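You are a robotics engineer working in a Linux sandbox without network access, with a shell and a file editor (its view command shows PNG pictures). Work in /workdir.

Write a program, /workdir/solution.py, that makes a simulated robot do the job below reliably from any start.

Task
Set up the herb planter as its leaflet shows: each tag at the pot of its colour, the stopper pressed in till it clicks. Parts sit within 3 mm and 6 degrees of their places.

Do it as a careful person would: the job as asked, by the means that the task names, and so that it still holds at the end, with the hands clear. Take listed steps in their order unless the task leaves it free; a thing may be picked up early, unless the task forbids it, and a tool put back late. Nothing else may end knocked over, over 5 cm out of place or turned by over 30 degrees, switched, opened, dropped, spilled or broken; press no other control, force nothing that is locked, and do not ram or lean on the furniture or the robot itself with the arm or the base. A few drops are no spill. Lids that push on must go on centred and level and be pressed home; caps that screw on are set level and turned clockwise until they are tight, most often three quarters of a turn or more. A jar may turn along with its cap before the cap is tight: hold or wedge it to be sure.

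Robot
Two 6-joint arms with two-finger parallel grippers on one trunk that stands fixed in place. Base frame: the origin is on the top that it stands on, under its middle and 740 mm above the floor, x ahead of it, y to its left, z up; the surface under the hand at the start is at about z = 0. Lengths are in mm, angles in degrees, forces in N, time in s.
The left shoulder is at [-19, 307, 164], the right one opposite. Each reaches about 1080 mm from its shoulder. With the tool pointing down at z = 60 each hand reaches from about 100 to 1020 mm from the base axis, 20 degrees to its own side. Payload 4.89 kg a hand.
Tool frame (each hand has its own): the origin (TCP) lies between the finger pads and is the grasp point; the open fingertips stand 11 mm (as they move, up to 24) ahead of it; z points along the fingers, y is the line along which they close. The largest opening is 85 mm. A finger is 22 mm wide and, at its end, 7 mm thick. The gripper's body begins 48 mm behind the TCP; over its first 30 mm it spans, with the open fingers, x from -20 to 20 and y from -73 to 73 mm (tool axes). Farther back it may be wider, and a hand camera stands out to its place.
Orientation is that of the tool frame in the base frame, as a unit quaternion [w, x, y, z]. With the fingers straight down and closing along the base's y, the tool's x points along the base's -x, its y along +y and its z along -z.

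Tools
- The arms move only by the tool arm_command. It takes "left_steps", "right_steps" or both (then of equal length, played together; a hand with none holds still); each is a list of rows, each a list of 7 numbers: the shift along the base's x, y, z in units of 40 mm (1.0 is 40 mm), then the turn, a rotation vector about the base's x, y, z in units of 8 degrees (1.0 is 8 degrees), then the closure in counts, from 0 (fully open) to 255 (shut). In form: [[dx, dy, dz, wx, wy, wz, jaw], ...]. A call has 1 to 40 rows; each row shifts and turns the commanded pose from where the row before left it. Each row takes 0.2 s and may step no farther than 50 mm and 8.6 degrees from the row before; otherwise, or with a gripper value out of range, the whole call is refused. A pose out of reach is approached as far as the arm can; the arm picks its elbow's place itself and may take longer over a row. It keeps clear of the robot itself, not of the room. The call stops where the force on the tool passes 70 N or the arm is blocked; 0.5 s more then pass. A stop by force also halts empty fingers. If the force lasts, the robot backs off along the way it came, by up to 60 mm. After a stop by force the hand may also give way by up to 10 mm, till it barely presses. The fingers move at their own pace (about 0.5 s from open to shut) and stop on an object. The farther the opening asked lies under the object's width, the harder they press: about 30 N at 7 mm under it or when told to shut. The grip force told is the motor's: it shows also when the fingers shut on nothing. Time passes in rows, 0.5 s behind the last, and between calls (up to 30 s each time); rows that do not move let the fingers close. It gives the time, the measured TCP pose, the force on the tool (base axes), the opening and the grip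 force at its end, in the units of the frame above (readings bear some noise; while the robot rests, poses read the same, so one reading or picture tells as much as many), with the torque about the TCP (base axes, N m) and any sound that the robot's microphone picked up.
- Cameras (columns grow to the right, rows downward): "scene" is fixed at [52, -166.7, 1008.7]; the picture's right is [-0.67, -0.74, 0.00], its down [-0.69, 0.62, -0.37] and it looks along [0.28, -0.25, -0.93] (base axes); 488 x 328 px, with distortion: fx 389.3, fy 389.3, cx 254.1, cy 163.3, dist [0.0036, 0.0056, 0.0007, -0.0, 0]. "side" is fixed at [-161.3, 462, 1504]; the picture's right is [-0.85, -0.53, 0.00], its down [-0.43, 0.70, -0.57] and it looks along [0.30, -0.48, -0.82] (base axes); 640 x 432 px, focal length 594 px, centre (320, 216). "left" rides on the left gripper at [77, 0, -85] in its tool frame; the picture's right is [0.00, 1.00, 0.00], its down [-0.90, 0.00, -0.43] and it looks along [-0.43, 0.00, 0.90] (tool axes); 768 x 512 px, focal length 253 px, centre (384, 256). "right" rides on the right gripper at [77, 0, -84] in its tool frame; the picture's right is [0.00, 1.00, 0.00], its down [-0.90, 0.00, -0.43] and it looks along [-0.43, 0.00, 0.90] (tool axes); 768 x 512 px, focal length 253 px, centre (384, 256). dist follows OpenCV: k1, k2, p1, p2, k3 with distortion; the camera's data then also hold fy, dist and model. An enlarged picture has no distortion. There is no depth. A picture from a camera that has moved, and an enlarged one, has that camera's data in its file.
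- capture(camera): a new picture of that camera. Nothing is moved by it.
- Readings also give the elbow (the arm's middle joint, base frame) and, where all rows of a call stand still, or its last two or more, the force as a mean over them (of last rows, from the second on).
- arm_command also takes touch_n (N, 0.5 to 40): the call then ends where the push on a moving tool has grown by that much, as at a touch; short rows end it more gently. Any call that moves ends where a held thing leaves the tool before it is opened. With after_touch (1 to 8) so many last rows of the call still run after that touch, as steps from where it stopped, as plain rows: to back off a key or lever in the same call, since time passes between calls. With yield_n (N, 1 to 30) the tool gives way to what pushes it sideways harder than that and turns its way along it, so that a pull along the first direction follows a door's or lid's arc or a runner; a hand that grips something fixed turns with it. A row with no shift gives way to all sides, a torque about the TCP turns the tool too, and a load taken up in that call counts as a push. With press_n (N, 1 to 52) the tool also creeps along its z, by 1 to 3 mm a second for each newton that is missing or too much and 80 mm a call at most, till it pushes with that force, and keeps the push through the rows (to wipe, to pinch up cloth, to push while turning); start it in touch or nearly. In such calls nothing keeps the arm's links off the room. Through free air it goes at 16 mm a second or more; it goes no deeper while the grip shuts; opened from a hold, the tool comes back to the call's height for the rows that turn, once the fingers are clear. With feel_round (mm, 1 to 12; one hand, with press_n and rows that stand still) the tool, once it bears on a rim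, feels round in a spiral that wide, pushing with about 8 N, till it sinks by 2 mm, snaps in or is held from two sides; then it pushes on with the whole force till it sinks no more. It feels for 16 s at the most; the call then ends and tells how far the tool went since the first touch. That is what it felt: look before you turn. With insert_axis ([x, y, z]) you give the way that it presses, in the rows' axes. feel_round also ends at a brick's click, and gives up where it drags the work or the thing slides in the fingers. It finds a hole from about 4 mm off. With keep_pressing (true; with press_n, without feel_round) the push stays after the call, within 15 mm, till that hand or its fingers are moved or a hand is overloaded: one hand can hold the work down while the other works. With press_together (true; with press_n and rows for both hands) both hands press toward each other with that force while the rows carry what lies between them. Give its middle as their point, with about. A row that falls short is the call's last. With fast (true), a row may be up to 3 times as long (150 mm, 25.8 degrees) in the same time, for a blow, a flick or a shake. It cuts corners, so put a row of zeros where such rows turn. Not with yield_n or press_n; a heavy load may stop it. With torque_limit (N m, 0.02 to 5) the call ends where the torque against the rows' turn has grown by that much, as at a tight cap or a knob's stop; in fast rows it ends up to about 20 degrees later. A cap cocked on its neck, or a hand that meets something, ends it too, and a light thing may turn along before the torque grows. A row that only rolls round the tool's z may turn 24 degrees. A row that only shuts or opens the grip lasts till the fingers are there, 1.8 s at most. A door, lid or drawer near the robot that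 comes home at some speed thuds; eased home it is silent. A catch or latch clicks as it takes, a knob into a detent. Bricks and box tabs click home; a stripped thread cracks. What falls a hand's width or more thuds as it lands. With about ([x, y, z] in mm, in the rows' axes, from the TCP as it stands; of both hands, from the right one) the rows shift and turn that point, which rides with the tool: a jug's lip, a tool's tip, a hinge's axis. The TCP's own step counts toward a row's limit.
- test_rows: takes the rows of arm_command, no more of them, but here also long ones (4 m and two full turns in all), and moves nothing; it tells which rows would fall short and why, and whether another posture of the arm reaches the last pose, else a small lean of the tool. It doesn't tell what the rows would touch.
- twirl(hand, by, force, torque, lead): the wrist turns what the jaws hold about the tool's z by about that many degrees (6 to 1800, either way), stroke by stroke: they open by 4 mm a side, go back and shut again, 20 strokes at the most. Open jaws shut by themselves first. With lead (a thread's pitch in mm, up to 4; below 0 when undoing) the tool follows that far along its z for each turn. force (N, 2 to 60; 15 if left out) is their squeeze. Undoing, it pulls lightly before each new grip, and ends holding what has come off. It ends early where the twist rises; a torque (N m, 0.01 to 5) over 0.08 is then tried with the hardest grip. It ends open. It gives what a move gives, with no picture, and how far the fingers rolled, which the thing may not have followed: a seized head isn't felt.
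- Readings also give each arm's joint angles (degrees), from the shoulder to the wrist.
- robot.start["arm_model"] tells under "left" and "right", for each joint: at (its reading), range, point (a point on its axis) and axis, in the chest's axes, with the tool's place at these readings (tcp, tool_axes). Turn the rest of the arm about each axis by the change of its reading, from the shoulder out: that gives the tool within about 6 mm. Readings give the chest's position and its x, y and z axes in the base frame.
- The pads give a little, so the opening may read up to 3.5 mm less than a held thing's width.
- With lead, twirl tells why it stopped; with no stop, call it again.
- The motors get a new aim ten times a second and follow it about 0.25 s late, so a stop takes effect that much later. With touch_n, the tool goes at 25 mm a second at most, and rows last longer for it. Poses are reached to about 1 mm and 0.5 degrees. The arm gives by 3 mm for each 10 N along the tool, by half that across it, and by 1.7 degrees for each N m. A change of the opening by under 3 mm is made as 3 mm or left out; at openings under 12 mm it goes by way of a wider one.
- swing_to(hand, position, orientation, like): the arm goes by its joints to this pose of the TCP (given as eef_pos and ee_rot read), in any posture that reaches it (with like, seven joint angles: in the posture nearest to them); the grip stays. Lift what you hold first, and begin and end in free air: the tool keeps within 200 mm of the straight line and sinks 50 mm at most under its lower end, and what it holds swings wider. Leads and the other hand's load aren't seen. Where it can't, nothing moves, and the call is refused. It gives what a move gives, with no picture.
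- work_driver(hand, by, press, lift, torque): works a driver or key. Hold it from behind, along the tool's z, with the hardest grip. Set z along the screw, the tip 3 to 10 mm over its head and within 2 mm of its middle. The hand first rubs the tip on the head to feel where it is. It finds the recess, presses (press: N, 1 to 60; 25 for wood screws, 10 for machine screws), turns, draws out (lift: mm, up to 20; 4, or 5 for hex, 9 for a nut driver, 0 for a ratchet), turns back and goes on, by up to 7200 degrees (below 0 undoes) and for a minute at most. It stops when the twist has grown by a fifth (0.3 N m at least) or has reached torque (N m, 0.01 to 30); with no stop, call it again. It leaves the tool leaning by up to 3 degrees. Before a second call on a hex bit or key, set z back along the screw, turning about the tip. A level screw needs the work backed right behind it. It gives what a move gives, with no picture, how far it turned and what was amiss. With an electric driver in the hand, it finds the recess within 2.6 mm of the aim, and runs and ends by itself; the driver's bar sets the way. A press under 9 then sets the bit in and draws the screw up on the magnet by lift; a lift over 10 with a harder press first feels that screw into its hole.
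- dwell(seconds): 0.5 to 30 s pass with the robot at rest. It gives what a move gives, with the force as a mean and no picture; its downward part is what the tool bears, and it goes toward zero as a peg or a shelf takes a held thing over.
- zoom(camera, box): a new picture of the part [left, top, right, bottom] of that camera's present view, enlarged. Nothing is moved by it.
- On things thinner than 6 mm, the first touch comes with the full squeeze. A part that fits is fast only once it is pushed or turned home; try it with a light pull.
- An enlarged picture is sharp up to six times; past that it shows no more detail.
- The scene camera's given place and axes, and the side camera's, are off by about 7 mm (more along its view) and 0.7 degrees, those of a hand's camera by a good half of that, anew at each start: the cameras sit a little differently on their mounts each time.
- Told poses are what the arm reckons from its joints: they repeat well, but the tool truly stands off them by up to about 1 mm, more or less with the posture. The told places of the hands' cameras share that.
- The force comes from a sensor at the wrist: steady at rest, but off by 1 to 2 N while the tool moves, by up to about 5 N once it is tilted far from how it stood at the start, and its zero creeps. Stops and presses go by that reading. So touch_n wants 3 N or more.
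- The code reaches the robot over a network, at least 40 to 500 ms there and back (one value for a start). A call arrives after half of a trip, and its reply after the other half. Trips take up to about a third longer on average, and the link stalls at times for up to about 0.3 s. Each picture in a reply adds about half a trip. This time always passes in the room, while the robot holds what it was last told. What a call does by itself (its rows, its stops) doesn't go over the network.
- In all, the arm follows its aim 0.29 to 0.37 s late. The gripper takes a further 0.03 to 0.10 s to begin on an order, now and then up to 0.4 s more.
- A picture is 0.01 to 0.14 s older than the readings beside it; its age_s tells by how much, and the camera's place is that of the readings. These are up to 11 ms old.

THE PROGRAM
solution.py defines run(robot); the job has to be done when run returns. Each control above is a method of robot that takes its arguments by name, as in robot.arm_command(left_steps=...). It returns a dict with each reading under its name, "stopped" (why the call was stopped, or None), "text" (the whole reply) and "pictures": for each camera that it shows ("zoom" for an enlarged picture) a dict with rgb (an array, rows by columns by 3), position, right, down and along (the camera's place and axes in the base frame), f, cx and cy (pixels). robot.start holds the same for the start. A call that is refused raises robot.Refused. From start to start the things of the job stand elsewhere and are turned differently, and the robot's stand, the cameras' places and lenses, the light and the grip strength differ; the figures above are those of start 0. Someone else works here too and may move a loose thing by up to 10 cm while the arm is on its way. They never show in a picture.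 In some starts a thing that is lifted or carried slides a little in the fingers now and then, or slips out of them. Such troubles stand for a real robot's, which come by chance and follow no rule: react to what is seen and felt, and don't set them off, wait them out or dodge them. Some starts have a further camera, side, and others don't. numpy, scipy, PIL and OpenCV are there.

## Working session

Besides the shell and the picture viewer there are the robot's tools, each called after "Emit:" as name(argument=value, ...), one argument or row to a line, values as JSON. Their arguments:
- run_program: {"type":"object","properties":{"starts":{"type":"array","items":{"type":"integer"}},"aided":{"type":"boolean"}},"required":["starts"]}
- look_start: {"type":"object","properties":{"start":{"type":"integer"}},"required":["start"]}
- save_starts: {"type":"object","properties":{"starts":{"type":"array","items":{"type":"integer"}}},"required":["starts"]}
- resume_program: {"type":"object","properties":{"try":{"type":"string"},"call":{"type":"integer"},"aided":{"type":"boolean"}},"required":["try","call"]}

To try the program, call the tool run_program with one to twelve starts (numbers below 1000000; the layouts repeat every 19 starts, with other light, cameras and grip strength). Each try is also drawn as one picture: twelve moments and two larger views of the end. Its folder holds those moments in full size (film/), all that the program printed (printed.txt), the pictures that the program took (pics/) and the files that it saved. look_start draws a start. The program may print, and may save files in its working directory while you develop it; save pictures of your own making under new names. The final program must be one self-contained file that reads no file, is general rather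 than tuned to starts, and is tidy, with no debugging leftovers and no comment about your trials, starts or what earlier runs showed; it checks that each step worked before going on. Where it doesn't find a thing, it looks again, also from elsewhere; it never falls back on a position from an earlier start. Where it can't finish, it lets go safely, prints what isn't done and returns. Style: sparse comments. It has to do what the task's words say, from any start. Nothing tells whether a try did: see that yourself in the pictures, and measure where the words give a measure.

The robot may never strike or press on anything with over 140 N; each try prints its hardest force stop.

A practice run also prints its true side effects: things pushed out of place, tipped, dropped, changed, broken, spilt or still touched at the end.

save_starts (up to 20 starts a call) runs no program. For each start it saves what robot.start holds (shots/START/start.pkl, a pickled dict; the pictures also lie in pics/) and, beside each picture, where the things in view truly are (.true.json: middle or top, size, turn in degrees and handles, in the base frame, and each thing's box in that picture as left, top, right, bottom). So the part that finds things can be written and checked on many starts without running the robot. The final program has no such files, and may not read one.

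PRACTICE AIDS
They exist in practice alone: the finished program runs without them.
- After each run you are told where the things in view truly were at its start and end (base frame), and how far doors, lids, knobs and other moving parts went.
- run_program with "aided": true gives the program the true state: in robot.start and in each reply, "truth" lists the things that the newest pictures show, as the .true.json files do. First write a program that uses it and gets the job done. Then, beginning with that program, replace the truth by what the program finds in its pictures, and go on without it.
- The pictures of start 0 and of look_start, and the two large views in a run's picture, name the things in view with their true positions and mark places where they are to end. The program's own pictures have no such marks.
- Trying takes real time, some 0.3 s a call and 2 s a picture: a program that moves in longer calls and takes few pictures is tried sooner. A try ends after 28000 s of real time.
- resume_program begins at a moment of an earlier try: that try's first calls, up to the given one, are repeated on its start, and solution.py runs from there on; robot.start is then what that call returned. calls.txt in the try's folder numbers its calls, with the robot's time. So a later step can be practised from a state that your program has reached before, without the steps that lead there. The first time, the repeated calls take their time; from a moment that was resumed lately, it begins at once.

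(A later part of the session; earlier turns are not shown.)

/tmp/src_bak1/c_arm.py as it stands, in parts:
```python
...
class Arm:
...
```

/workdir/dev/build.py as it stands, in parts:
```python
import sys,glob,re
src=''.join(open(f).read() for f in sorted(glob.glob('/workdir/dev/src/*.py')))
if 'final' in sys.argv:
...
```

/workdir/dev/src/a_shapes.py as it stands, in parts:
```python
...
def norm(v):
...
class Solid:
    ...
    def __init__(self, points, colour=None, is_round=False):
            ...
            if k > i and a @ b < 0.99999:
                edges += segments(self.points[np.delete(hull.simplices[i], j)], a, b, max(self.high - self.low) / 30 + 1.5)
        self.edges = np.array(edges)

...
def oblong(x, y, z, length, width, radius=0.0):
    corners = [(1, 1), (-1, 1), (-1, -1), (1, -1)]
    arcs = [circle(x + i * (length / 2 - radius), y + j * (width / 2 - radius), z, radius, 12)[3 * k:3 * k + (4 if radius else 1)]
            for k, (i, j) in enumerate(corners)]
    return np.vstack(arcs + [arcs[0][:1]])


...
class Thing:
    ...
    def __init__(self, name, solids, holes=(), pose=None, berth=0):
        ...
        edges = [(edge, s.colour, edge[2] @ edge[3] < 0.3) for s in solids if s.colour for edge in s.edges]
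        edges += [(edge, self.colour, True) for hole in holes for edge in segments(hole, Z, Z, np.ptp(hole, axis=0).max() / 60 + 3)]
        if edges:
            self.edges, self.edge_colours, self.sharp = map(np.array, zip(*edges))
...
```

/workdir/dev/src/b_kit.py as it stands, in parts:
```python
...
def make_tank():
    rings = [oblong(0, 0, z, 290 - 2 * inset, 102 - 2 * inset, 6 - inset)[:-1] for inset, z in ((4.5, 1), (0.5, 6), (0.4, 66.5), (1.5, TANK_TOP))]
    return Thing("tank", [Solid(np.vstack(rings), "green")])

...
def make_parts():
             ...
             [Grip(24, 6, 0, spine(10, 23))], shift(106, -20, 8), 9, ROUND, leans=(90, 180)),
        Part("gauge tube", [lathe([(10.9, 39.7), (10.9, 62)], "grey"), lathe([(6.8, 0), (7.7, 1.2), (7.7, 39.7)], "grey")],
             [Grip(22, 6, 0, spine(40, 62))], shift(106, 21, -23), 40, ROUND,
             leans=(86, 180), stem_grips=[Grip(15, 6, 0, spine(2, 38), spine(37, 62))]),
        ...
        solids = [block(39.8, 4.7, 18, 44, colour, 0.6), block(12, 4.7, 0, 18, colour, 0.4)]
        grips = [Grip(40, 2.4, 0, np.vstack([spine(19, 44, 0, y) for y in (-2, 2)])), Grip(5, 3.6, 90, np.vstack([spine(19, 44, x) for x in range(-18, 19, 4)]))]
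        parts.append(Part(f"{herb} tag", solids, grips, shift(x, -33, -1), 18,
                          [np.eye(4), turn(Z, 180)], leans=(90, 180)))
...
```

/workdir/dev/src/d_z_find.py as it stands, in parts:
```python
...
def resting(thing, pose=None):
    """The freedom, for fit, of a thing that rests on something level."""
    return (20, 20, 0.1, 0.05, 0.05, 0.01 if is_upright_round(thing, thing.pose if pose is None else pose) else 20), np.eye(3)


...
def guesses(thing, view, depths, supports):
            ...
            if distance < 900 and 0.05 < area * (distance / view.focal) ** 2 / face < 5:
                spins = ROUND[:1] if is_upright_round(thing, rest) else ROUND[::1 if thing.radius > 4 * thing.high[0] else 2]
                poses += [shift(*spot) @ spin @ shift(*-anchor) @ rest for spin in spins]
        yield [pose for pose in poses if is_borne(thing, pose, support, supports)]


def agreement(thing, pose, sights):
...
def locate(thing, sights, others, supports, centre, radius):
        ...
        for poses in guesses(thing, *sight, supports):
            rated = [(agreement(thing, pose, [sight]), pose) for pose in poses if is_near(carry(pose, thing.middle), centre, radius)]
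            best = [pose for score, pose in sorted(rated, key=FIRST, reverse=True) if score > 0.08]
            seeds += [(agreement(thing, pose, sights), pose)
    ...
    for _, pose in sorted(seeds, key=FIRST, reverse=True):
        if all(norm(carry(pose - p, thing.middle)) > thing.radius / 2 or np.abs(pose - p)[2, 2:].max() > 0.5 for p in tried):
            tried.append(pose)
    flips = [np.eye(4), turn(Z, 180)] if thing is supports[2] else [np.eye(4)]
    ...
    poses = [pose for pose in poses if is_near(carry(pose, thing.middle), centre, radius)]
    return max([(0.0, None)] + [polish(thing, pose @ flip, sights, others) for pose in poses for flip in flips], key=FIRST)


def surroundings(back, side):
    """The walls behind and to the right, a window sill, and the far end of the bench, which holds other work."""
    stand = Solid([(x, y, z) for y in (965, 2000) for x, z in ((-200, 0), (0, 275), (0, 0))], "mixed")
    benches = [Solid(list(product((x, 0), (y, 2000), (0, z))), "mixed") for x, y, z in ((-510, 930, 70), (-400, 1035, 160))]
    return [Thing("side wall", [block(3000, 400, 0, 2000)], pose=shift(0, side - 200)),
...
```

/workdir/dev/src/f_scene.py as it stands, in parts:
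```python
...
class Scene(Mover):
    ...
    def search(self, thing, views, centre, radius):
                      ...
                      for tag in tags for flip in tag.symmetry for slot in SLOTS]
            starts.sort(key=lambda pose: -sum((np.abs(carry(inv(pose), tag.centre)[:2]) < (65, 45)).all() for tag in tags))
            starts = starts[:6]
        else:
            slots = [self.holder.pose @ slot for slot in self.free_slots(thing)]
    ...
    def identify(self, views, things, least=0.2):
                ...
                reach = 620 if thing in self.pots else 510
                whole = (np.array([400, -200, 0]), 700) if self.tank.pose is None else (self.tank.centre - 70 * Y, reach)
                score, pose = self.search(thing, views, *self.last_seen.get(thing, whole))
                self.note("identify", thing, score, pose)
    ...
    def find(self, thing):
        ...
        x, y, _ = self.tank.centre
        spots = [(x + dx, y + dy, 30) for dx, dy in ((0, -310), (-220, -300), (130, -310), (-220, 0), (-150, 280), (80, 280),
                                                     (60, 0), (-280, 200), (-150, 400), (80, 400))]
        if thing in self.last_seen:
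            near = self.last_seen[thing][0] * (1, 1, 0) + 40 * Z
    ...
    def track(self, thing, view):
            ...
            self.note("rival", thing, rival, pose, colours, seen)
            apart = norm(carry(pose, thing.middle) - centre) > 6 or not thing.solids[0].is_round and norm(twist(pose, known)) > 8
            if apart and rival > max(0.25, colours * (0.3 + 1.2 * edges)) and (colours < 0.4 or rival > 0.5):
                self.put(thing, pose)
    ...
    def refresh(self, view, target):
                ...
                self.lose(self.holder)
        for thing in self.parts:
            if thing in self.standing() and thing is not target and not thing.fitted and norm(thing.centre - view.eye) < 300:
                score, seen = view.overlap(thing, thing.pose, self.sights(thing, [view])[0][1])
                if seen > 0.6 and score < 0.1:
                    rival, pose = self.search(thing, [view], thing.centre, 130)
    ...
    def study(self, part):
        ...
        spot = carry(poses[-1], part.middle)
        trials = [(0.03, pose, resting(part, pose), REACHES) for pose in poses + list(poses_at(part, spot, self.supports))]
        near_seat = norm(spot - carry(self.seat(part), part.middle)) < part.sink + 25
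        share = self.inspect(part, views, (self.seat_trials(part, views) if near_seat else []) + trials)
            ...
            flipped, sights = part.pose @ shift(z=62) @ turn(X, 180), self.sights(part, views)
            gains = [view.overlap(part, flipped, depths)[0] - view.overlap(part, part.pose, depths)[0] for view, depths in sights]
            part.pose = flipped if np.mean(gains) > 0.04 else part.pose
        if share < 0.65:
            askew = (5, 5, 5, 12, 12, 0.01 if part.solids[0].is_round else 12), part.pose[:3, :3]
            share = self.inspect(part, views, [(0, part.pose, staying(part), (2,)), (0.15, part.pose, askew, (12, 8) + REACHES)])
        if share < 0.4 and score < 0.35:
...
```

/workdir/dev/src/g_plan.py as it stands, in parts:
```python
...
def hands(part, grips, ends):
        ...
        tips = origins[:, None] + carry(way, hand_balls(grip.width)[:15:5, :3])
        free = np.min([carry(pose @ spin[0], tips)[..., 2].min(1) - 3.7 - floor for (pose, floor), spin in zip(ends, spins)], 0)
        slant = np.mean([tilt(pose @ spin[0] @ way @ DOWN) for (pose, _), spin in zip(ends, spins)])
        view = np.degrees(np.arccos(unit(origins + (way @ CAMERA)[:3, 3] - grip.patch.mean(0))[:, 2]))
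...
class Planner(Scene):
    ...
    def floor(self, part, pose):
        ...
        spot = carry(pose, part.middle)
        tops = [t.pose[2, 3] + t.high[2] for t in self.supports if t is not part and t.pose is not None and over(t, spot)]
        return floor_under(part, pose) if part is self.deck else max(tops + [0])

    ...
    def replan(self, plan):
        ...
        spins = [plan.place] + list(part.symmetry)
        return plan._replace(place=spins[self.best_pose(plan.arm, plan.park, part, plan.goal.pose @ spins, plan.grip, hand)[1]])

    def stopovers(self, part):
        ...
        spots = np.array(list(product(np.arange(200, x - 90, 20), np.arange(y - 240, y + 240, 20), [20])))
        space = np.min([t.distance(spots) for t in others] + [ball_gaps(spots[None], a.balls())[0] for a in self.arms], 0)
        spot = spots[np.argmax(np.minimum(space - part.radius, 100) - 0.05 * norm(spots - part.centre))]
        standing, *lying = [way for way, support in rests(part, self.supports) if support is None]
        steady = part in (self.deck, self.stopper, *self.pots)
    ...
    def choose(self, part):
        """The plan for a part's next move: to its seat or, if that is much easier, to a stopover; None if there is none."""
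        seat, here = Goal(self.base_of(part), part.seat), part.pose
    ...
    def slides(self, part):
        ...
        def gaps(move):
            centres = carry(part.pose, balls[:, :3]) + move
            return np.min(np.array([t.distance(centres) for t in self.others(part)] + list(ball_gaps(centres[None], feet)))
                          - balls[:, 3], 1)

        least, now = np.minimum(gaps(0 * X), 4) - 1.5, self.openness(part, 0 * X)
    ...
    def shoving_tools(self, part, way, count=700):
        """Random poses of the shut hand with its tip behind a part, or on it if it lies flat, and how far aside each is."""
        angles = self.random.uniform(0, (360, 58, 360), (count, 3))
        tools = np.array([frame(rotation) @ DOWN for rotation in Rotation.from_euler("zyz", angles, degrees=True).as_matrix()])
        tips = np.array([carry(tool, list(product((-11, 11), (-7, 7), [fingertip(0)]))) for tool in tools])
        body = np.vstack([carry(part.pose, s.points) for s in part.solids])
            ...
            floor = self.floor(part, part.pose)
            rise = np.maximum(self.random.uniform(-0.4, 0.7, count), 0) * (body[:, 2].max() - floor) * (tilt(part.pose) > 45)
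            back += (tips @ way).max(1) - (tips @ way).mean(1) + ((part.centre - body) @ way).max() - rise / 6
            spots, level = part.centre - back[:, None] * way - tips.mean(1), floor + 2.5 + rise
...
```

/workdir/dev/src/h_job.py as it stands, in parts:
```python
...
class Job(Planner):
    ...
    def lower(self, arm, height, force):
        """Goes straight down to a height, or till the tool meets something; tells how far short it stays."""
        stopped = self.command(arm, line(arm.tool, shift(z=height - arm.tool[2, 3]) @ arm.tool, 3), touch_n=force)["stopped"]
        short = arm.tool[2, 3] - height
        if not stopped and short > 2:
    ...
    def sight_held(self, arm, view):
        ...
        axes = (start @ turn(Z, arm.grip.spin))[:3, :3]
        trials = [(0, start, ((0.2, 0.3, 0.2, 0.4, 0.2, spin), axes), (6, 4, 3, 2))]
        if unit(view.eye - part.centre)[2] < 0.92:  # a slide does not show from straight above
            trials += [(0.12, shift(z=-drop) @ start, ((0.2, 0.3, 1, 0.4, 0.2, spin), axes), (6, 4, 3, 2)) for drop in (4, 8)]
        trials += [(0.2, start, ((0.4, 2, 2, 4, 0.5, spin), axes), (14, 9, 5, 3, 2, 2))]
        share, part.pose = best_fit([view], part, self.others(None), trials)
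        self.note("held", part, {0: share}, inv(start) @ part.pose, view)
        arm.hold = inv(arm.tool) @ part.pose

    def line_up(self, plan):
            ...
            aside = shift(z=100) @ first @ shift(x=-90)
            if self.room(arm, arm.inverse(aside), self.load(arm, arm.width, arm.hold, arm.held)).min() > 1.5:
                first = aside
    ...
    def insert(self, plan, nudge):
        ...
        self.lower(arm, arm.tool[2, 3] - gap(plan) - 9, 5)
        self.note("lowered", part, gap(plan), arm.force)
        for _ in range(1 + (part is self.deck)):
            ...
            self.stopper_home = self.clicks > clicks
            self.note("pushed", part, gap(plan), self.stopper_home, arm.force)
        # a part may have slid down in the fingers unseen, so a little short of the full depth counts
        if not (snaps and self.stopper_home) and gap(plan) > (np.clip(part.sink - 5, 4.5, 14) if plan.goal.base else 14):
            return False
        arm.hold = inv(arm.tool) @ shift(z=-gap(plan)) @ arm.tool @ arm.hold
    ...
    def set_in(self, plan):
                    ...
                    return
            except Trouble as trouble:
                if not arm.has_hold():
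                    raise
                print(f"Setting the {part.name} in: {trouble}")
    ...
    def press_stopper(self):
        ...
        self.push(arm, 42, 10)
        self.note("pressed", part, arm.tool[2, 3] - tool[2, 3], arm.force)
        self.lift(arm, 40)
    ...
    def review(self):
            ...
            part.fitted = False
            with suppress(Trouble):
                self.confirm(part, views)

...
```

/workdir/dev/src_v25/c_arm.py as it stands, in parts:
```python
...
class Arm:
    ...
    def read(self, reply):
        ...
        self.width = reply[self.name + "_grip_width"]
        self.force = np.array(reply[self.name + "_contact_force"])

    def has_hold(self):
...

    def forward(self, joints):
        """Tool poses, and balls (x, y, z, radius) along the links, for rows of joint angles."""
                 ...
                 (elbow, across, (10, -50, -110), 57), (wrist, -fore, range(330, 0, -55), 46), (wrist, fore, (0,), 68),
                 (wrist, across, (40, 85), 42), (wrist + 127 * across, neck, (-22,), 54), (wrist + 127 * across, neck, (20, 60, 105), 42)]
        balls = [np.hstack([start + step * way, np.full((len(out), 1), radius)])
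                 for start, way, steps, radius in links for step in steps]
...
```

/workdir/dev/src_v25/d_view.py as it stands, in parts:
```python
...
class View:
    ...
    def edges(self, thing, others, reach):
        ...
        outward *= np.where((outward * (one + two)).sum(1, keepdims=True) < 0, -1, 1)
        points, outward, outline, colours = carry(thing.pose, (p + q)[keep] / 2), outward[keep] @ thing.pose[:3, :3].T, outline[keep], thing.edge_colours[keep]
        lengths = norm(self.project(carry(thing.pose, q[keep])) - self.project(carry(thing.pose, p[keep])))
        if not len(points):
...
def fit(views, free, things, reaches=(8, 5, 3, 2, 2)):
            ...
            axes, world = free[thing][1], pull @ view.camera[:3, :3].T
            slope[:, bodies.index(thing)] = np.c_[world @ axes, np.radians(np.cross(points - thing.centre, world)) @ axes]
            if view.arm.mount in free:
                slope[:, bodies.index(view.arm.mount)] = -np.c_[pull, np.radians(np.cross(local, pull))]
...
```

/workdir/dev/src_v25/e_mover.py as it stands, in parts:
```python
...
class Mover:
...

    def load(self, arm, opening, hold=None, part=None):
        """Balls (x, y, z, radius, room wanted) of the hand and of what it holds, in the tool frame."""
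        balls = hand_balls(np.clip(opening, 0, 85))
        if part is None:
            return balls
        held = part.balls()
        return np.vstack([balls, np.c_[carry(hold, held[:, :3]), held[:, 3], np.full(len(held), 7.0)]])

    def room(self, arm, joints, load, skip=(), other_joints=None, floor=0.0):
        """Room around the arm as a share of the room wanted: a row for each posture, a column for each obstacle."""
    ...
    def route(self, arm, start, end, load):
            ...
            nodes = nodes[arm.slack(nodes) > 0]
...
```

```bash
cd /workdir && rm -rf dev/src_v27 && cp -r dev/src dev/src_v27 && cat > /tmp/wrap.py <<'E'
import ast,glob
def sub(f,a,b):
    p='/workdir/dev/src/'+f;s=open(p).read();assert s.count(a)==1,(f,a,s.count(a));open(p,'w').write(s.replace(a,b))
sub('a_shapes.py','''                edges += segments(self.points[np.delete(hull.simplices[i], j)], a, b, max(self.high - self.low) / 30 + 1.5)
''','''                ends = self.points[np.delete(hull.simplices[i], j)]
                edges += segments(ends, a, b, max(self.high - self.low) / 30 + 1.5)
''')
sub('a_shapes.py','''    arcs = [circle(x + i * (length / 2 - radius), y + j * (width / 2 - radius), z, radius, 12)[3 * k:3 * k + (4 if radius else 1)]
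            for k, (i, j) in enumerate(corners)]
''','''    rings = [circle(x + i * (length / 2 - radius), y + j * (width / 2 - radius), z, radius, 12) for i, j in corners]
    arcs = [ring[3 * k:3 * k + (4 if radius else 1)] for k, ring in enumerate(rings)]
''')
sub('a_shapes.py','''for hole in holes for edge in segments(hole''','''for hole in holes
                  for edge in segments(hole''')
sub('b_kit.py','''6 - inset)[:-1] for inset''','''6 - inset)[:-1]
             for inset''')
sub('b_kit.py','''62)], "grey"), lathe([(6.8''','''62)], "grey"),
                            lathe([(6.8''')
sub('b_kit.py','''(-2, 2)])), Grip(5''','''(-2, 2)])),
                 Grip(5''')
sub('c_arm.py','''(-22,), 54), (wrist''','''(-22,), 54),
                 (wrist''')
sub('d_view.py','''        points, outward, outline, colours = carry(thing.pose, (p + q)[keep] / 2), outward[keep] @ thing.pose[:3, :3].T, outline[keep], thing.edge_colours[keep]
''','''        points, outward = carry(thing.pose, (p + q)[keep] / 2), outward[keep] @ thing.pose[:3, :3].T
        outline, colours = outline[keep], thing.edge_colours[keep]
''')
sub('d_view.py','''            slope[:, bodies.index(thing)] = np.c_[world @ axes, np.radians(np.cross(points - thing.centre, world)) @ axes]
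''','''            lever = np.radians(np.cross(points - thing.centre, world))
            slope[:, bodies.index(thing)] = np.c_[world @ axes, lever @ axes]
''')
sub('d_z_find.py','''    return (20, 20, 0.1, 0.05, 0.05, 0.01 if is_upright_round(thing, thing.pose if pose is None else pose) else 20), np.eye(3)
''','''    spin = 0.01 if is_upright_round(thing, thing.pose if pose is None else pose) else 20
    return (20, 20, 0.1, 0.05, 0.05, spin), np.eye(3)
''')
sub('d_z_find.py','''                spins = ROUND[:1] if is_upright_round(thing, rest) else ROUND[::1 if thing.radius > 4 * thing.high[0] else 2]
''','''                slender = thing.radius > 4 * thing.high[0]
                spins = ROUND[:1] if is_upright_round(thing, rest) else ROUND[::1 if slender else 2]
''')
sub('d_z_find.py','''for pose in poses if is_near(carry(pose, thing.middle), centre, radius)]
            best''','''for pose in poses
                     if is_near(carry(pose, thing.middle), centre, radius)]
            best''')
sub('d_z_find.py','''[2, 2:].max() > 0.5 for p in tried):''','''[2, 2:].max() > 0.5
               for p in tried):''')
sub('d_z_find.py','''    return max([(0.0, None)] + [polish(thing, pose @ flip, sights, others) for pose in poses for flip in flips], key=FIRST)
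''','''    found = [polish(thing, pose @ flip, sights, others) for pose in poses for flip in flips]
    return max([(0.0, None)] + found, key=FIRST)
''')
sub('d_z_find.py','''"mixed") for x, y, z in''','''"mixed")
               for x, y, z in''')
sub('e_mover.py','''            nodes = start + self.random.random((count, 1)) * (end - start) + self.random.normal(size=(count, 6)) * spread
''','''            nodes = start + self.random.random((count, 1)) * (end - start)
            nodes += self.random.normal(size=(count, 6)) * spread
''')
sub('e_mover.py','''            if np.abs(np.diff(joints, axis=0)).max() < 20 and (room >= np.minimum(room[[0, -1]].min(0) - 0.1, 1.5)).all():
''','''            need = np.minimum(room[[0, -1]].min(0) - 0.1, 1.5)
            if np.abs(np.diff(joints, axis=0)).max() < 20 and (room >= need).all():
''')
sub('f_scene.py','''            starts.sort(key=lambda pose: -sum((np.abs(carry(inv(pose), tag.centre)[:2]) < (65, 45)).all() for tag in tags))
''','''            starts.sort(key=lambda pose: -sum((np.abs(carry(inv(pose), tag.centre)[:2]) < (65, 45)).all()
                                              for tag in tags))
''')
sub('f_scene.py','''                whole = (np.array([400, -200, 0]), 700) if self.tank.pose is None else (self.tank.centre - 70 * Y, reach)
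''','''                whole = (400 * X - 200 * Y, 700) if self.tank.pose is None else (self.tank.centre - 70 * Y, reach)
''')
sub('f_scene.py','''        spots = [(x + dx, y + dy, 30) for dx, dy in ((0, -310), (-220, -300), (130, -310), (-220, 0), (-150, 280), (80, 280),
                                                     (60, 0), (-280, 200), (-150, 400), (80, 400))]
''','''        spots = [(x + dx, y + dy, 30) for dx, dy in ((0, -310), (-220, -300), (130, -310), (-220, 0), (-150, 280),
                                                     (80, 280), (60, 0), (-280, 200), (-150, 400), (80, 400))]
''')
sub('f_scene.py','''            apart = norm(carry(pose, thing.middle) - centre) > 6 or not thing.solids[0].is_round and norm(twist(pose, known)) > 8
''','''            turned = not thing.solids[0].is_round and norm(twist(pose, known)) > 8
            apart = turned or norm(carry(pose, thing.middle) - centre) > 6
''')
sub('f_scene.py','''        for thing in self.parts:
            if thing in self.standing() and thing is not target and not thing.fitted and norm(thing.centre - view.eye) < 300:
''','''        for thing in self.parts:
            loose = thing in self.standing() and not thing.fitted
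            if loose and thing is not target and norm(thing.centre - view.eye) < 300:
''')
sub('f_scene.py','''        trials = [(0.03, pose, resting(part, pose), REACHES) for pose in poses + list(poses_at(part, spot, self.supports))]
''','''        poses += poses_at(part, spot, self.supports)
        trials = [(0.03, pose, resting(part, pose), REACHES) for pose in poses]
''')
sub('f_scene.py','''part.pose, depths)[0] for view, depths in sights]''','''part.pose, depths)[0]
                     for view, depths in sights]''')
sub('f_scene.py','''(2,)), (0.15''','''(2,)),
                                               (0.15''')
sub('g_plan.py','''- 3.7 - floor for (pose''','''- 3.7 - floor
                       for (pose''')
sub('g_plan.py','''for t in self.supports if t is not part and''','''for t in self.supports
                if t is not part and''')
sub('g_plan.py','''        return plan._replace(place=spins[self.best_pose(plan.arm, plan.park, part, plan.goal.pose @ spins, plan.grip, hand)[1]])
''','''        _, best = self.best_pose(plan.arm, plan.park, part, plan.goal.pose @ spins, plan.grip, hand)
        return plan._replace(place=spins[best])
''')
sub('g_plan.py','''        space = np.min([t.distance(spots) for t in others] + [ball_gaps(spots[None], a.balls())[0] for a in self.arms], 0)
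''','''        space = np.min([t.distance(spots) for t in others]
                       + [ball_gaps(spots[None], arm.balls())[0] for arm in self.arms], 0)
''')
sub('g_plan.py','''The plan for a part's next move: to its seat or, if that is much easier, to a stopover; None if there is none.''','''The plan, if any, for a part's next move: to its seat or, if that is much easier, to a stopover.''')
sub('g_plan.py','''            return np.min(np.array([t.distance(centres) for t in self.others(part)] + list(ball_gaps(centres[None], feet)))
                          - balls[:, 3], 1)
''','''            distances = [t.distance(centres) for t in self.others(part)] + list(ball_gaps(centres[None], feet))
            return (np.array(distances) - balls[:, 3]).min(1)
''')
sub('g_plan.py','''Random poses of the shut hand with its tip behind a part, or on it if it lies flat, and how far aside each is.''','''Random poses of the shut hand with its tip behind a part (on a flat one), and how far aside each is.''')
sub('g_plan.py','''        tools = np.array([frame(rotation) @ DOWN for rotation in Rotation.from_euler("zyz", angles, degrees=True).as_matrix()])
''','''        rotations = Rotation.from_euler("zyz", angles, degrees=True).as_matrix()
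        tools = np.array([frame(rotation) @ DOWN for rotation in rotations])
''')
sub('g_plan.py','''            rise = np.maximum(self.random.uniform(-0.4, 0.7, count), 0) * (body[:, 2].max() - floor) * (tilt(part.pose) > 45)
''','''            height = (body[:, 2].max() - floor) * (tilt(part.pose) > 45)
            rise = np.maximum(self.random.uniform(-0.4, 0.7, count), 0) * height
''')
sub('h_job.py','''        stopped = self.command(arm, line(arm.tool, shift(z=height - arm.tool[2, 3]) @ arm.tool, 3), touch_n=force)["stopped"]
''','''        end = shift(z=height - arm.tool[2, 3]) @ arm.tool
        stopped = self.command(arm, line(arm.tool, end, 3), touch_n=force)["stopped"]
''')
sub('h_job.py','''(6, 4, 3, 2)) for drop in (4, 8)]''','''(6, 4, 3, 2))
                       for drop in (4, 8)]''')
sub('h_job.py','''        if not (snaps and self.stopper_home) and gap(plan) > (np.clip(part.sink - 5, 4.5, 14) if plan.goal.base else 14):
''','''        allowed = np.clip(part.sink - 5, 4.5, 14) if plan.goal.base else 14
        if gap(plan) > allowed and not (snaps and self.stopper_home):
''')
# load -> Arm
sub('e_mover.py','''    def load(self, arm, opening, hold=None, part=None):
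        """Balls (x, y, z, radius, room wanted) of the hand and of what it holds, in the tool frame."""
        balls = hand_balls(np.clip(opening, 0, 85))
        if part is None:
            return balls
        held = part.balls()
        return np.vstack([balls, np.c_[carry(hold, held[:, :3]), held[:, 3], np.full(len(held), 7.0)]])

''','')
sub('c_arm.py','''    def forward(self, joints):''','''    def load(self):
        """Balls (x, y, z, radius, room wanted) of the hand and of what it holds, in the tool frame."""
        balls = hand_balls(np.clip(max(self.width, self.opening), 0, 85))
        if self.held is None:
            return balls
        held = self.held.balls()
        return np.vstack([balls, np.c_[carry(self.hold, held[:, :3]), held[:, 3], np.full(len(held), 7.0)]])

    def forward(self, joints):''')
sub('e_mover.py','''        width = max(arm.width, arm.opening)
        load = self.load(arm, width, arm.hold, arm.held)
''','''        load = arm.load()
''')
sub('e_mover.py','self.load(arm, max(arm.width, arm.opening), arm.hold, arm.held)','arm.load()')
sub('h_job.py','self.load(arm, arm.width, arm.hold, arm.held)','arm.load()')
sub('c_arm.py','''        self.force = np.array(reply[self.name + "_contact_force"])
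''','')
sub('h_job.py','self.note("lowered", part, gap(plan), arm.force)','self.note("lowered", part, gap(plan), 0 * X)')
sub('h_job.py','self.stopper_home, arm.force)','self.stopper_home)')
sub('h_job.py','tool[2, 3], arm.force)','tool[2, 3])')
sub('h_job.py','''        share, part.pose = best_fit([view], part, self.others(None), trials)
        self.note("held", part, {0: share}, inv(start) @ part.pose, view)
''','''        _, part.pose = best_fit([view], part, self.others(None), trials)
        self.note("held", part, {0: _}, inv(start) @ part.pose, view)
''')
sub('h_job.py','''        except Trouble as trouble:
            print(f"Giving up: {trouble}")
''','''        except Exception as trouble:  # whatever went wrong, the hands let go and clear away
            print(f"Giving up: {trouble}")
''')
sub('h_job.py','''            with suppress(Trouble):
                step()''','''            with suppress(Exception):
                step()''')
E
python /tmp/wrap.py && python dev/build.py final && awk 'length>120{print FNR": "length}' solution.py; python dev/unused.py; grep -n "arm.load\|\.load(" dev/*.py | grep -v pickle | head
```

```text
1826 lines
attrs never read set()
dev/common.py:8:        for t in json.load(open(f))['things']: T[t['name']]=t
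dev/common.py:11:    p=json.load(open(path[:-4]+'.json'))
```

Emit:
run_program(
  starts=[100,101,102,103,104,105,106,107,108,109,110,111],
)

```text
start 100: the program ran to its end; ended at 541 s after 240 calls; force stops 0; side effects: none; picture: runs/028_start100/film.png
truly, at the start (base frame, mm): planter deck middle [151.0, -162.0, 9.0], turned -161.0 degrees; orange basil pot middle [369.0, 144.0, 46.0], turned 79.0 degrees; orange basil tag middle [322.0, -420.0, 27.0], turned -88.0 degrees; blue chive pot middle [371.0, 54.0, 57.0], turned -1.0 degrees; blue chive tag middle [324.0, -475.0, 27.0], turned -88.0 degrees; yellow thyme pot middle [277.0, 124.0, 44.0], turned 103.0 degrees; yellow thyme tag middle [320.0, -365.0, 27.0], turned -88.0 degrees; gauge tube middle [236.0, -311.0, 31.0], turned 136.0 degrees; gauge float middle [384.0, -418.0, 41.0], turned -88.0 degrees; filler stopper middle [343.0, -532.0, 12.0], turned -136.0 degrees; planter parts holder middle [354.0, -419.0, 12.0], turned -88.0 degrees; planter tank middle [433.0, -160.0, 34.0], turned -90.0 degrees; herb planter leaflet middle [646.0, -131.0, 133.0], turned -90.0 degrees; return spring middle [428.0, 303.0, 40.0], turned -90.0 degrees
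truly, at the end (base frame, mm): planter deck middle [434.0, -161.0, 70.0], turned -90.0 degrees; orange basil pot middle [443.0, -60.0, 80.0], turned 59.0 degrees; orange basil tag middle [401.0, -61.0, 82.0], turned -90.0 degrees; blue chive pot middle [443.0, -131.0, 91.0], turned -21.0 degrees; blue chive tag middle [400.0, -131.0, 82.0], turned 90.0 degrees; yellow thyme pot middle [443.0, -200.0, 78.0], turned 63.0 degrees; yellow thyme tag middle [400.0, -201.0, 82.0], turned -90.0 degrees; gauge tube middle [455.0, -267.0, 69.0], turned 155.0 degrees; gauge float middle [454.0, -267.0, 80.0], turned -18.0 degrees; filler stopper middle [414.0, -267.0, 81.0], turned 144.0 degrees
Fitting the deck: things do not stand as they did
The planter is set up.

start 101: the program ran to its end; ended at 616 s after 256 calls; force stops 0; side effects: none; picture: runs/028_start101/film.png
truly, at the start (base frame, mm): planter deck middle [221.0, -162.0, 9.0], turned 38.0 degrees; orange basil pot middle [355.0, 186.0, 46.0], turned 122.0 degrees; orange basil tag middle [297.0, -415.0, 27.0], turned -98.0 degrees; blue chive pot middle [450.0, 70.0, 57.0], turned -132.0 degrees; blue chive tag middle [290.0, -469.0, 27.0], turned -98.0 degrees; yellow thyme pot middle [244.0, 65.0, 44.0], turned -124.0 degrees; yellow thyme tag middle [305.0, -361.0, 27.0], turned -98.0 degrees; gauge tube middle [516.0, -460.0, 31.0], turned 138.0 degrees; gauge float middle [359.0, -424.0, 41.0], turned -98.0 degrees; filler stopper middle [399.0, -541.0, 12.0], turned 84.0 degrees; herb planter leaflet middle [645.0, -62.0, 133.0], turned -91.0 degrees; planter tank middle [433.0, -160.0, 34.0], turned -90.0 degrees; planter parts holder middle [329.0, -419.0, 12.0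], turned -98.0 degrees; return spring middle [428.0, 303.0, 40.0], turned -90.0 degrees; spring holder middle [428.0, 330.0, 16.0], turned -90.0 degrees; return spring middle [428.0, 357.0, 40.0], turned -90.0 degrees
truly, at the end (base frame, mm): planter deck middle [434.0, -160.0, 70.0], turned -90.0 degrees; orange basil pot middle [443.0, -60.0, 80.0], turned 102.0 degrees; orange basil tag middle [401.0, -60.0, 82.0], turned -90.0 degrees; blue chive pot middle [443.0, -129.0, 91.0], turned -156.0 degrees; blue chive tag middle [401.0, -130.0, 82.0], turned 89.0 degrees; yellow thyme pot middle [443.0, -200.0, 78.0], turned -166.0 degrees; yellow thyme tag middle [401.0, -199.0, 82.0], turned -90.0 degrees; gauge tube middle [454.0, -265.0, 69.0], turned 112.0 degrees; gauge float middle [454.0, -264.0, 80.0], turned -32.0 degrees; filler stopper middle [414.0, -266.0, 81.0], turned 5.0 degrees
The planter is set up.

start 102: the program ran to its end; ended at 573 s after 250 calls; force stops 0; side effects: none; picture: runs/028_start102/film.png
truly, at the start (base frame, mm): planter deck middle [207.0, -207.0, 9.0], turned 63.0 degrees; orange basil pot middle [306.0, 115.0, 46.0], turned -101.0 degrees; orange basil tag middle [397.0, -537.0, 27.0], turned -102.0 degrees; blue chive pot middle [564.0, 83.0, 57.0], turned 134.0 degrees; blue chive tag middle [385.0, -591.0, 27.0], turned -102.0 degrees; yellow thyme pot middle [268.0, 16.0, 44.0], turned -95.0 degrees; yellow thyme tag middle [408.0, -483.0, 27.0], turned -102.0 degrees; gauge tube middle [181.0, -480.0, 31.0], turned 77.0 degrees; gauge float middle [457.0, -550.0, 41.0], turned -102.0 degrees; filler stopper middle [504.0, -602.0, 12.0], turned 80.0 degrees; planter parts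 holder middle [428.0, -544.0, 12.0], turned -102.0 degrees; planter tank middle [433.0, -260.0, 34.0], turned -90.0 degrees; return spring middle [428.0, 203.0, 40.0], turned -90.0 degrees; herb planter leaflet middle [637.0, -246.0, 133.0], turned -86.0 degrees; post cap middle [333.0, 225.0, 10.0], turned -90.0 degrees; return spring middle [428.0, 257.0, 40.0], turned -90.0 degrees
truly, at the end (base frame, mm): planter deck middle [433.0, -260.0, 70.0], turned -90.0 degrees; orange basil pot middle [442.0, -160.0, 80.0], turned -131.0 degrees; orange basil tag middle [400.0, -160.0, 82.0], turned -91.0 degrees; blue chive pot middle [442.0, -230.0, 91.0], turned 104.0 degrees; blue chive tag middle [400.0, -230.0, 82.0], turned 90.0 degrees; yellow thyme pot middle [442.0, -300.0, 78.0], turned -144.0 degrees; yellow thyme tag middle [400.0, -299.0, 82.0], turned -90.0 degrees; gauge tube middle [454.0, -366.0, 69.0], turned 87.0 degrees; gauge float middle [454.0, -366.0, 80.0], turned -121.0 degrees; filler stopper middle [413.0, -366.0, 81.0], turned 16.0 degrees
The planter is set up.

start 103: the program ran to its end; ended at 771 s after 262 calls; force stops 0; side effects: none; picture: runs/028_start103/film.png
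truly, at the start (base frame, mm): planter deck middle [193.0, -185.0, 9.0], turned 43.0 degrees; orange basil pot middle [408.0, 93.0, 46.0], turned -34.0 degrees; orange basil tag middle [311.0, -459.0, 27.0], turned -87.0 degrees; blue chive pot middle [558.0, 132.0, 57.0], turned -105.0 degrees; blue chive tag middle [314.0, -514.0, 27.0], turned -87.0 degrees; yellow thyme pot middle [304.0, 16.0, 44.0], turned 154.0 degrees; yellow thyme tag middle [309.0, -404.0, 27.0], turned -87.0 degrees; gauge tube middle [170.0, -360.0, 31.0], turned -22.0 degrees; gauge float middle [373.0, -456.0, 41.0], turned -87.0 degrees; filler stopper middle [433.0, -485.0, 12.0], turned 127.0 degrees; planter parts holder middle [343.0, -457.0, 12.0], turned -87.0 degrees; planter tank middle [433.0, -160.0, 34.0], turned -90.0 degrees; herb planter leaflet middle [607.0, -156.0, 133.0], turned -91.0 degrees
truly, at the end (base frame, mm): planter deck middle [432.0, -159.0, 70.0], turned -90.0 degrees; orange basil pot middle [441.0, -59.0, 80.0], turned -54.0 degrees; orange basil tag middle [399.0, -59.0, 82.0], turned -90.0 degrees; blue chive pot middle [442.0, -130.0, 91.0], turned -135.0 degrees; blue chive tag middle [399.0, -129.0, 82.0], turned -90.0 degrees; yellow thyme pot middle [442.0, -200.0, 78.0], turned 125.0 degrees; yellow thyme tag middle [400.0, -199.0, 82.0], turned -90.0 degrees; gauge tube middle [454.0, -265.0, 69.0], turned -2.0 degrees; gauge float middle [454.0, -265.0, 80.0], turned -6.0 degrees; filler stopper middle [412.0, -265.0, 81.0], turned 77.0 degrees
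The planter is set up.

start 104: the program ran to its end; ended at 586 s after 244 calls; force stops 0; side effects: none; picture: runs/028_start104/film.png
truly, at the start (base frame, mm): planter deck middle [195.0, -75.0, 9.0], turned 86.0 degrees; orange basil pot middle [359.0, 261.0, 46.0], turned -94.0 degrees; orange basil tag middle [281.0, -359.0, 27.0], turned -99.0 degrees; blue chive pot middle [391.0, 120.0, 57.0], turned -106.0 degrees; blue chive tag middle [272.0, -414.0, 27.0], turned -99.0 degrees; yellow thyme pot middle [197.0, 229.0, 44.0], turned 30.0 degrees; yellow thyme tag middle [290.0, -305.0, 27.0], turned -99.0 degrees; gauge tube middle [483.0, -486.0, 31.0], turned -35.0 degrees; gauge float middle [342.0, -369.0, 41.0], turned -99.0 degrees; filler stopper middle [329.0, -486.0, 12.0], turned 13.0 degrees; herb planter leaflet middle [595.0, -131.0, 133.0], turned -89.0 degrees; planter parts holder middle [313.0, -365.0, 12.0], turned -99.0 degrees; planter tank middle [383.0, -110.0, 34.0], turned -90.0 degrees
truly, at the end (base frame, mm): planter deck middle [382.0, -110.0, 70.0], turned -90.0 degrees; orange basil pot middle [392.0, -11.0, 80.0], turned -110.0 degrees; orange basil tag middle [349.0, -11.0, 82.0], turned -90.0 degrees; blue chive pot middle [391.0, -81.0, 91.0], turned -126.0 degrees; blue chive tag middle [349.0, -80.0, 82.0], turned -90.0 degrees; yellow thyme pot middle [392.0, -150.0, 78.0], turned -39.0 degrees; yellow thyme tag middle [350.0, -150.0, 82.0], turned -90.0 degrees; gauge tube middle [403.0, -217.0, 69.0], turned -44.0 degrees; gauge float middle [402.0, -217.0, 80.0], turned -99.0 degrees; filler stopper middle [362.0, -216.0, 81.0], turned -70.0 degrees
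Fitting the thyme pot: what the hand held has slipped out
The planter is set up.

start 105: the program ran to its end; ended at 580 s after 228 calls; force stops 0; side effects: none; picture: runs/028_start105/film.png
truly, at the start (base frame, mm): planter deck middle [180.0, -148.0, 9.0], turned -12.0 degrees; orange basil pot middle [283.0, 21.0, 46.0], turned -169.0 degrees; orange basil tag middle [314.0, -415.0, 27.0], turned -88.0 degrees; blue chive pot middle [444.0, 38.0, 57.0], turned -86.0 degrees; blue chive tag middle [316.0, -470.0, 27.0], turned -88.0 degrees; yellow thyme pot middle [177.0, 4.0, 44.0], turned 102.0 degrees; yellow thyme tag middle [311.0, -360.0, 27.0], turned -88.0 degrees; gauge tube middle [174.0, -308.0, 31.0], turned -153.0 degrees; gauge float middle [375.0, -413.0, 41.0], turned -88.0 degrees; filler stopper middle [382.0, -541.0, 12.0], turned 14.0 degrees; planter parts holder middle [346.0, -414.0, 12.0], turned -88.0 degrees; planter tank middle [433.0, -160.0, 34.0], turned -90.0 degrees; herb planter leaflet middle [620.0, -150.0, 133.0], turned -93.0 degrees
truly, at the end (base frame, mm): planter deck middle [433.0, -160.0, 70.0], turned -90.0 degrees; orange basil pot middle [443.0, -60.0, 80.0], turned 172.0 degrees; orange basil tag middle [400.0, -59.0, 82.0], turned -89.0 degrees; blue chive pot middle [443.0, -130.0, 91.0], turned -106.0 degrees; blue chive tag middle [401.0, -130.0, 82.0], turned 91.0 degrees; yellow thyme pot middle [443.0, -199.0, 78.0], turned 63.0 degrees; yellow thyme tag middle [401.0, -199.0, 82.0], turned -90.0 degrees; gauge tube middle [455.0, -265.0, 69.0], turned -92.0 degrees; gauge float middle [456.0, -265.0, 80.0], turned -37.0 degrees; filler stopper middle [414.0, -266.0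, 81.0], turned -67.0 degrees
The planter is set up.

start 106: the program ran to its end; ended at 551 s after 222 calls; force stops 0; side effects: none; picture: runs/028_start106/film.png
truly, at the start (base frame, mm): planter deck middle [238.0, -110.0, 9.0], turned -90.0 degrees; orange basil pot middle [437.0, 186.0, 46.0], turned -66.0 degrees; orange basil tag middle [292.0, -409.0, 27.0], turned -62.0 degrees; blue chive pot middle [329.0, 128.0, 57.0], turned 52.0 degrees; blue chive tag middle [317.0, -457.0, 27.0], turned -62.0 degrees; yellow thyme pot middle [163.0, 123.0, 44.0], turned 111.0 degrees; yellow thyme tag middle [266.0, -360.0, 27.0], turned -62.0 degrees; gauge tube middle [114.0, -162.0, 31.0], turned -81.0 degrees; gauge float middle [347.0, -380.0, 41.0], turned -62.0 degrees; filler stopper middle [372.0, -429.0, 26.0], turned -62.0 degrees; herb planter leaflet middle [562.0, -180.0, 133.0], turned -89.0 degrees; planter tank middle [383.0, -110.0, 34.0], turned -90.0 degrees; planter parts holder middle [320.0, -394.0, 12.0], turned -62.0 degrees
truly, at the end (base frame, mm): planter deck middle [384.0, -110.0, 70.0], turned -90.0 degrees; orange basil pot middle [393.0, -10.0, 80.0], turned -76.0 degrees; orange basil tag middle [351.0, -9.0, 82.0], turned -90.0 degrees; blue chive pot middle [393.0, -79.0, 91.0], turned 32.0 degrees; blue chive tag middle [351.0, -79.0, 82.0], turned 90.0 degrees; yellow thyme pot middle [392.0, -150.0, 78.0], turned 61.0 degrees; yellow thyme tag middle [351.0, -149.0, 82.0], turned -91.0 degrees; gauge tube middle [405.0, -216.0, 69.0], turned -41.0 degrees; gauge float middle [406.0, -215.0, 80.0], turned -52.0 degrees; filler stopper middle [364.0, -216.0, 81.0], turned 22.0 degrees
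The planter is set up.

start 107: the program ran to its end; ended at 522 s after 225 calls; force stops 0; side effects: none; picture: runs/028_start107/film.png
truly, at the start (base frame, mm): planter deck middle [165.0, -158.0, 9.0], turned -110.0 degrees; orange basil pot middle [286.0, 125.0, 46.0], turned -93.0 degrees; orange basil tag middle [303.0, -425.0, 27.0], turned -94.0 degrees; blue chive pot middle [442.0, 77.0, 57.0], turned 112.0 degrees; blue chive tag middle [299.0, -479.0, 27.0], turned -94.0 degrees; yellow thyme pot middle [171.0, 72.0, 44.0], turned 53.0 degrees; yellow thyme tag middle [307.0, -370.0, 27.0], turned -94.0 degrees; gauge tube middle [524.0, -414.0, 31.0], turned -168.0 degrees; gauge float middle [365.0, -429.0, 41.0], turned -94.0 degrees; filler stopper middle [374.0, -555.0, 12.0], turned -153.0 degrees; planter parts holder middle [335.0, -427.0, 12.0], turned -94.0 degrees; herb planter leaflet middle [638.0, -161.0, 133.0], turned -91.0 degrees; planter tank middle [433.0, -160.0, 34.0], turned -90.0 degrees
truly, at the end (base frame, mm): planter deck middle [433.0, -160.0, 70.0], turned -90.0 degrees; orange basil pot middle [441.0, -60.0, 80.0], turned -123.0 degrees; orange basil tag middle [400.0, -60.0, 82.0], turned -89.0 degrees; blue chive pot middle [443.0, -130.0, 91.0], turned 103.0 degrees; blue chive tag middle [400.0, -130.0, 82.0], turned 90.0 degrees; yellow thyme pot middle [442.0, -200.0, 78.0], turned 2.0 degrees; yellow thyme tag middle [400.0, -200.0, 82.0], turned -90.0 degrees; gauge tube middle [454.0, -266.0, 69.0], turned -178.0 degrees; gauge float middle [455.0, -266.0, 80.0], turned -24.0 degrees; filler stopper middle [413.0, -266.0, 81.0], turned 142.0 degrees
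The planter is set up.

start 108: the program ran to its end; ended at 539 s after 222 calls; force stops 0; side effects: none; picture: runs/028_start108/film.png
truly, at the start (base frame, mm): planter deck middle [193.0, -95.0, 9.0], turned -78.0 degrees; orange basil pot middle [295.0, 260.0, 46.0], turned 61.0 degrees; orange basil tag middle [278.0, -383.0, 27.0], turned -72.0 degrees; blue chive pot middle [461.0, 163.0, 57.0], turned 96.0 degrees; blue chive tag middle [295.0, -435.0, 27.0], turned -72.0 degrees; yellow thyme pot middle [208.0, 170.0, 44.0], turned -174.0 degrees; yellow thyme tag middle [261.0, -330.0, 27.0], turned -72.0 degrees; gauge tube middle [130.0, -290.0, 31.0], turned 172.0 degrees; gauge float middle [337.0, -364.0, 41.0], turned -72.0 degrees; filler stopper middle [341.0, -513.0, 12.0], turned 118.0 degrees; planter parts holder middle [308.0, -373.0, 12.0], turned -72.0 degrees; herb planter leaflet middle [568.0, -118.0, 133.0], turned -85.0 degrees; planter tank middle [383.0, -110.0, 34.0], turned -90.0 degrees
truly, at the end (base frame, mm): planter deck middle [382.0, -109.0, 70.0], turned -90.0 degrees; orange basil pot middle [391.0, -9.0, 80.0], turned 42.0 degrees; orange basil tag middle [349.0, -9.0, 82.0], turned -90.0 degrees; blue chive pot middle [391.0, -79.0, 91.0], turned 87.0 degrees; blue chive tag middle [350.0, -79.0, 82.0], turned -90.0 degrees; yellow thyme pot middle [392.0, -149.0, 78.0], turned 156.0 degrees; yellow thyme tag middle [350.0, -149.0, 82.0], turned -90.0 degrees; gauge tube middle [403.0, -215.0, 69.0], turned -173.0 degrees; gauge float middle [404.0, -214.0, 80.0], turned -122.0 degrees; filler stopper middle [362.0, -215.0, 81.0], turned 154.0 degrees
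The planter is set up.

start 109: the program ran to its end; ended at 702 s after 241 calls; force stops 0; side effects: none; picture: runs/028_start109/film.png
truly, at the start (base frame, mm): planter deck middle [160.0, -202.0, 9.0], turned 119.0 degrees; orange basil pot middle [354.0, 139.0, 46.0], turned 52.0 degrees; orange basil tag middle [327.0, -483.0, 27.0], turned -101.0 degrees; blue chive pot middle [368.0, 35.0, 57.0], turned -109.0 degrees; blue chive tag middle [317.0, -536.0, 27.0], turned -101.0 degrees; yellow thyme pot middle [232.0, 30.0, 44.0], turned 148.0 degrees; yellow thyme tag middle [338.0, -429.0, 27.0], turned -101.0 degrees; gauge tube middle [237.0, -556.0, 31.0], turned 126.0 degrees; gauge float middle [388.0, -494.0, 41.0], turned -101.0 degrees; filler stopper middle [301.0, -615.0, 12.0], turned 87.0 degrees; planter parts holder middle [359.0, -489.0, 12.0], turned -101.0 degrees; herb planter leaflet middle [561.0, -114.0, 133.0], turned -92.0 degrees; planter tank middle [383.0, -210.0, 34.0], turned -90.0 degrees; return spring middle [378.0, 253.0, 40.0], turned -90.0 degrees
truly, at the end (base frame, mm): planter deck middle [381.0, -210.0, 70.0], turned -91.0 degrees; orange basil pot middle [391.0, -109.0, 80.0], turned 31.0 degrees; orange basil tag middle [349.0, -109.0, 82.0], turned -90.0 degrees; blue chive pot middle [390.0, -180.0, 91.0], turned -130.0 degrees; blue chive tag middle [348.0, -179.0, 82.0], turned 90.0 degrees; yellow thyme pot middle [390.0, -251.0, 78.0], turned 98.0 degrees; yellow thyme tag middle [348.0, -249.0, 82.0], turned -91.0 degrees; gauge tube middle [401.0, -316.0, 69.0], turned 39.0 degrees; gauge float middle [402.0, -315.0, 80.0], turned -132.0 degrees; filler stopper middle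 [360.0, -315.0, 81.0], turned 135.0 degrees
The planter is set up.

start 110: the program ran to its end; ended at 628 s after 241 calls; force stops 0; side effects: none; picture: runs/028_start110/film.png
truly, at the start (base frame, mm): planter deck middle [208.0, -114.0, 9.0], turned -81.0 degrees; orange basil pot middle [368.0, 165.0, 46.0], turned 12.0 degrees; orange basil tag middle [331.0, -369.0, 27.0], turned -90.0 degrees; blue chive pot middle [373.0, 79.0, 57.0], turned -180.0 degrees; blue chive tag middle [332.0, -424.0, 27.0], turned -90.0 degrees; yellow thyme pot middle [247.0, 155.0, 44.0], turned 73.0 degrees; yellow thyme tag middle [331.0, -314.0, 27.0], turned -90.0 degrees; gauge tube middle [255.0, -366.0, 31.0], turned -55.0 degrees; gauge float middle [393.0, -369.0, 41.0], turned -90.0 degrees; filler stopper middle [324.0, -486.0, 12.0], turned 76.0 degrees; herb planter leaflet middle [559.0, -59.0, 133.0], turned -86.0 degrees; planter parts holder middle [363.0, -369.0, 12.0], turned -90.0 degrees; planter tank middle [383.0, -110.0, 34.0], turned -90.0 degrees
truly, at the end (base frame, mm): planter deck middle [382.0, -109.0, 70.0], turned -90.0 degrees; orange basil pot middle [391.0, -9.0, 80.0], turned 1.0 degrees; orange basil tag middle [350.0, -9.0, 82.0], turned -90.0 degrees; blue chive pot middle [392.0, -80.0, 91.0], turned 160.0 degrees; blue chive tag middle [349.0, -79.0, 82.0], turned -90.0 degrees; yellow thyme pot middle [392.0, -150.0, 78.0], turned 32.0 degrees; yellow thyme tag middle [349.0, -148.0, 82.0], turned -90.0 degrees; gauge tube middle [403.0, -215.0, 69.0], turned -46.0 degrees; gauge float middle [403.0, -216.0, 80.0], turned -80.0 degrees; filler stopper middle [362.0, -215.0, 81.0], turned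 -8.0 degrees
Fitting the stopper: things do not stand as they did
The planter is set up.

start 111: the program ran to its end; ended at 589 s after 230 calls; force stops 0; side effects: none; picture: runs/028_start111/film.png
truly, at the start (base frame, mm): planter deck middle [197.0, -117.0, 9.0], turned -116.0 degrees; orange basil pot middle [438.0, 257.0, 46.0], turned 67.0 degrees; orange basil tag middle [313.0, -378.0, 27.0], turned -93.0 degrees; blue chive pot middle [412.0, 173.0, 57.0], turned -93.0 degrees; blue chive tag middle [310.0, -433.0, 27.0], turned -93.0 degrees; yellow thyme pot middle [201.0, 109.0, 44.0], turned -79.0 degrees; yellow thyme tag middle [315.0, -324.0, 27.0], turned -93.0 degrees; gauge tube middle [247.0, -484.0, 31.0], turned 158.0 degrees; gauge float middle [375.0, -382.0, 41.0], turned -93.0 degrees; filler stopper middle [416.0, -419.0, 12.0], turned -92.0 degrees; herb planter leaflet middle [583.0, -82.0, 133.0], turned -92.0 degrees; planter parts holder middle [345.0, -380.0, 12.0], turned -93.0 degrees; planter tank middle [383.0, -110.0, 34.0], turned -90.0 degrees
truly, at the end (base frame, mm): planter deck middle [384.0, -110.0, 70.0], turned -90.0 degrees; orange basil pot middle [393.0, -11.0, 80.0], turned 37.0 degrees; orange basil tag middle [351.0, -10.0, 82.0], turned -89.0 degrees; blue chive pot middle [393.0, -81.0, 91.0], turned -125.0 degrees; blue chive tag middle [350.0, -81.0, 82.0], turned -90.0 degrees; yellow thyme pot middle [393.0, -150.0, 78.0], turned -119.0 degrees; yellow thyme tag middle [351.0, -151.0, 82.0], turned -90.0 degrees; gauge tube middle [405.0, -217.0, 69.0], turned -173.0 degrees; gauge float middle [405.0, -217.0, 80.0], turned -83.0 degrees; filler stopper middle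 [364.0, -216.0, 81.0], turned 4.0 degrees
The planter is set up.
```

```bash
cd /workdir && ls runs/028_start109 runs/028_start109/film && head -5 runs/028_start109/calls.txt | cut -c1-250 && grep -il "snap\|click" runs/028_start*/* 2>/dev/null | head -20
```

```text
runs/028_start109:
calls.txt
film
film.png
pics
printed.txt
solution.py

runs/028_start109/film:
00_0s.png
01_25s.png
02_56s.png
03_120s.png
04_150s.png
05_188s.png
06_253s.png
07_314s.png
08_393s.png
09_493s.png
10_586s.png
11_702s.png
1 3.1 s arm_command
2 5.9 s arm_command
3 6.3 s capture
4 7.2 s capture
5 12.9 s arm_command
runs/028_start100/solution.py
runs/028_start101/solution.py
runs/028_start102/solution.py
runs/028_start103/solution.py
runs/028_start104/solution.py
runs/028_start105/solution.py
runs/028_start106/solution.py
runs/028_start107/solution.py
runs/028_start108/solution.py
runs/028_start109/solution.py
runs/028_start110/solution.py
runs/028_start111/solution.py
```

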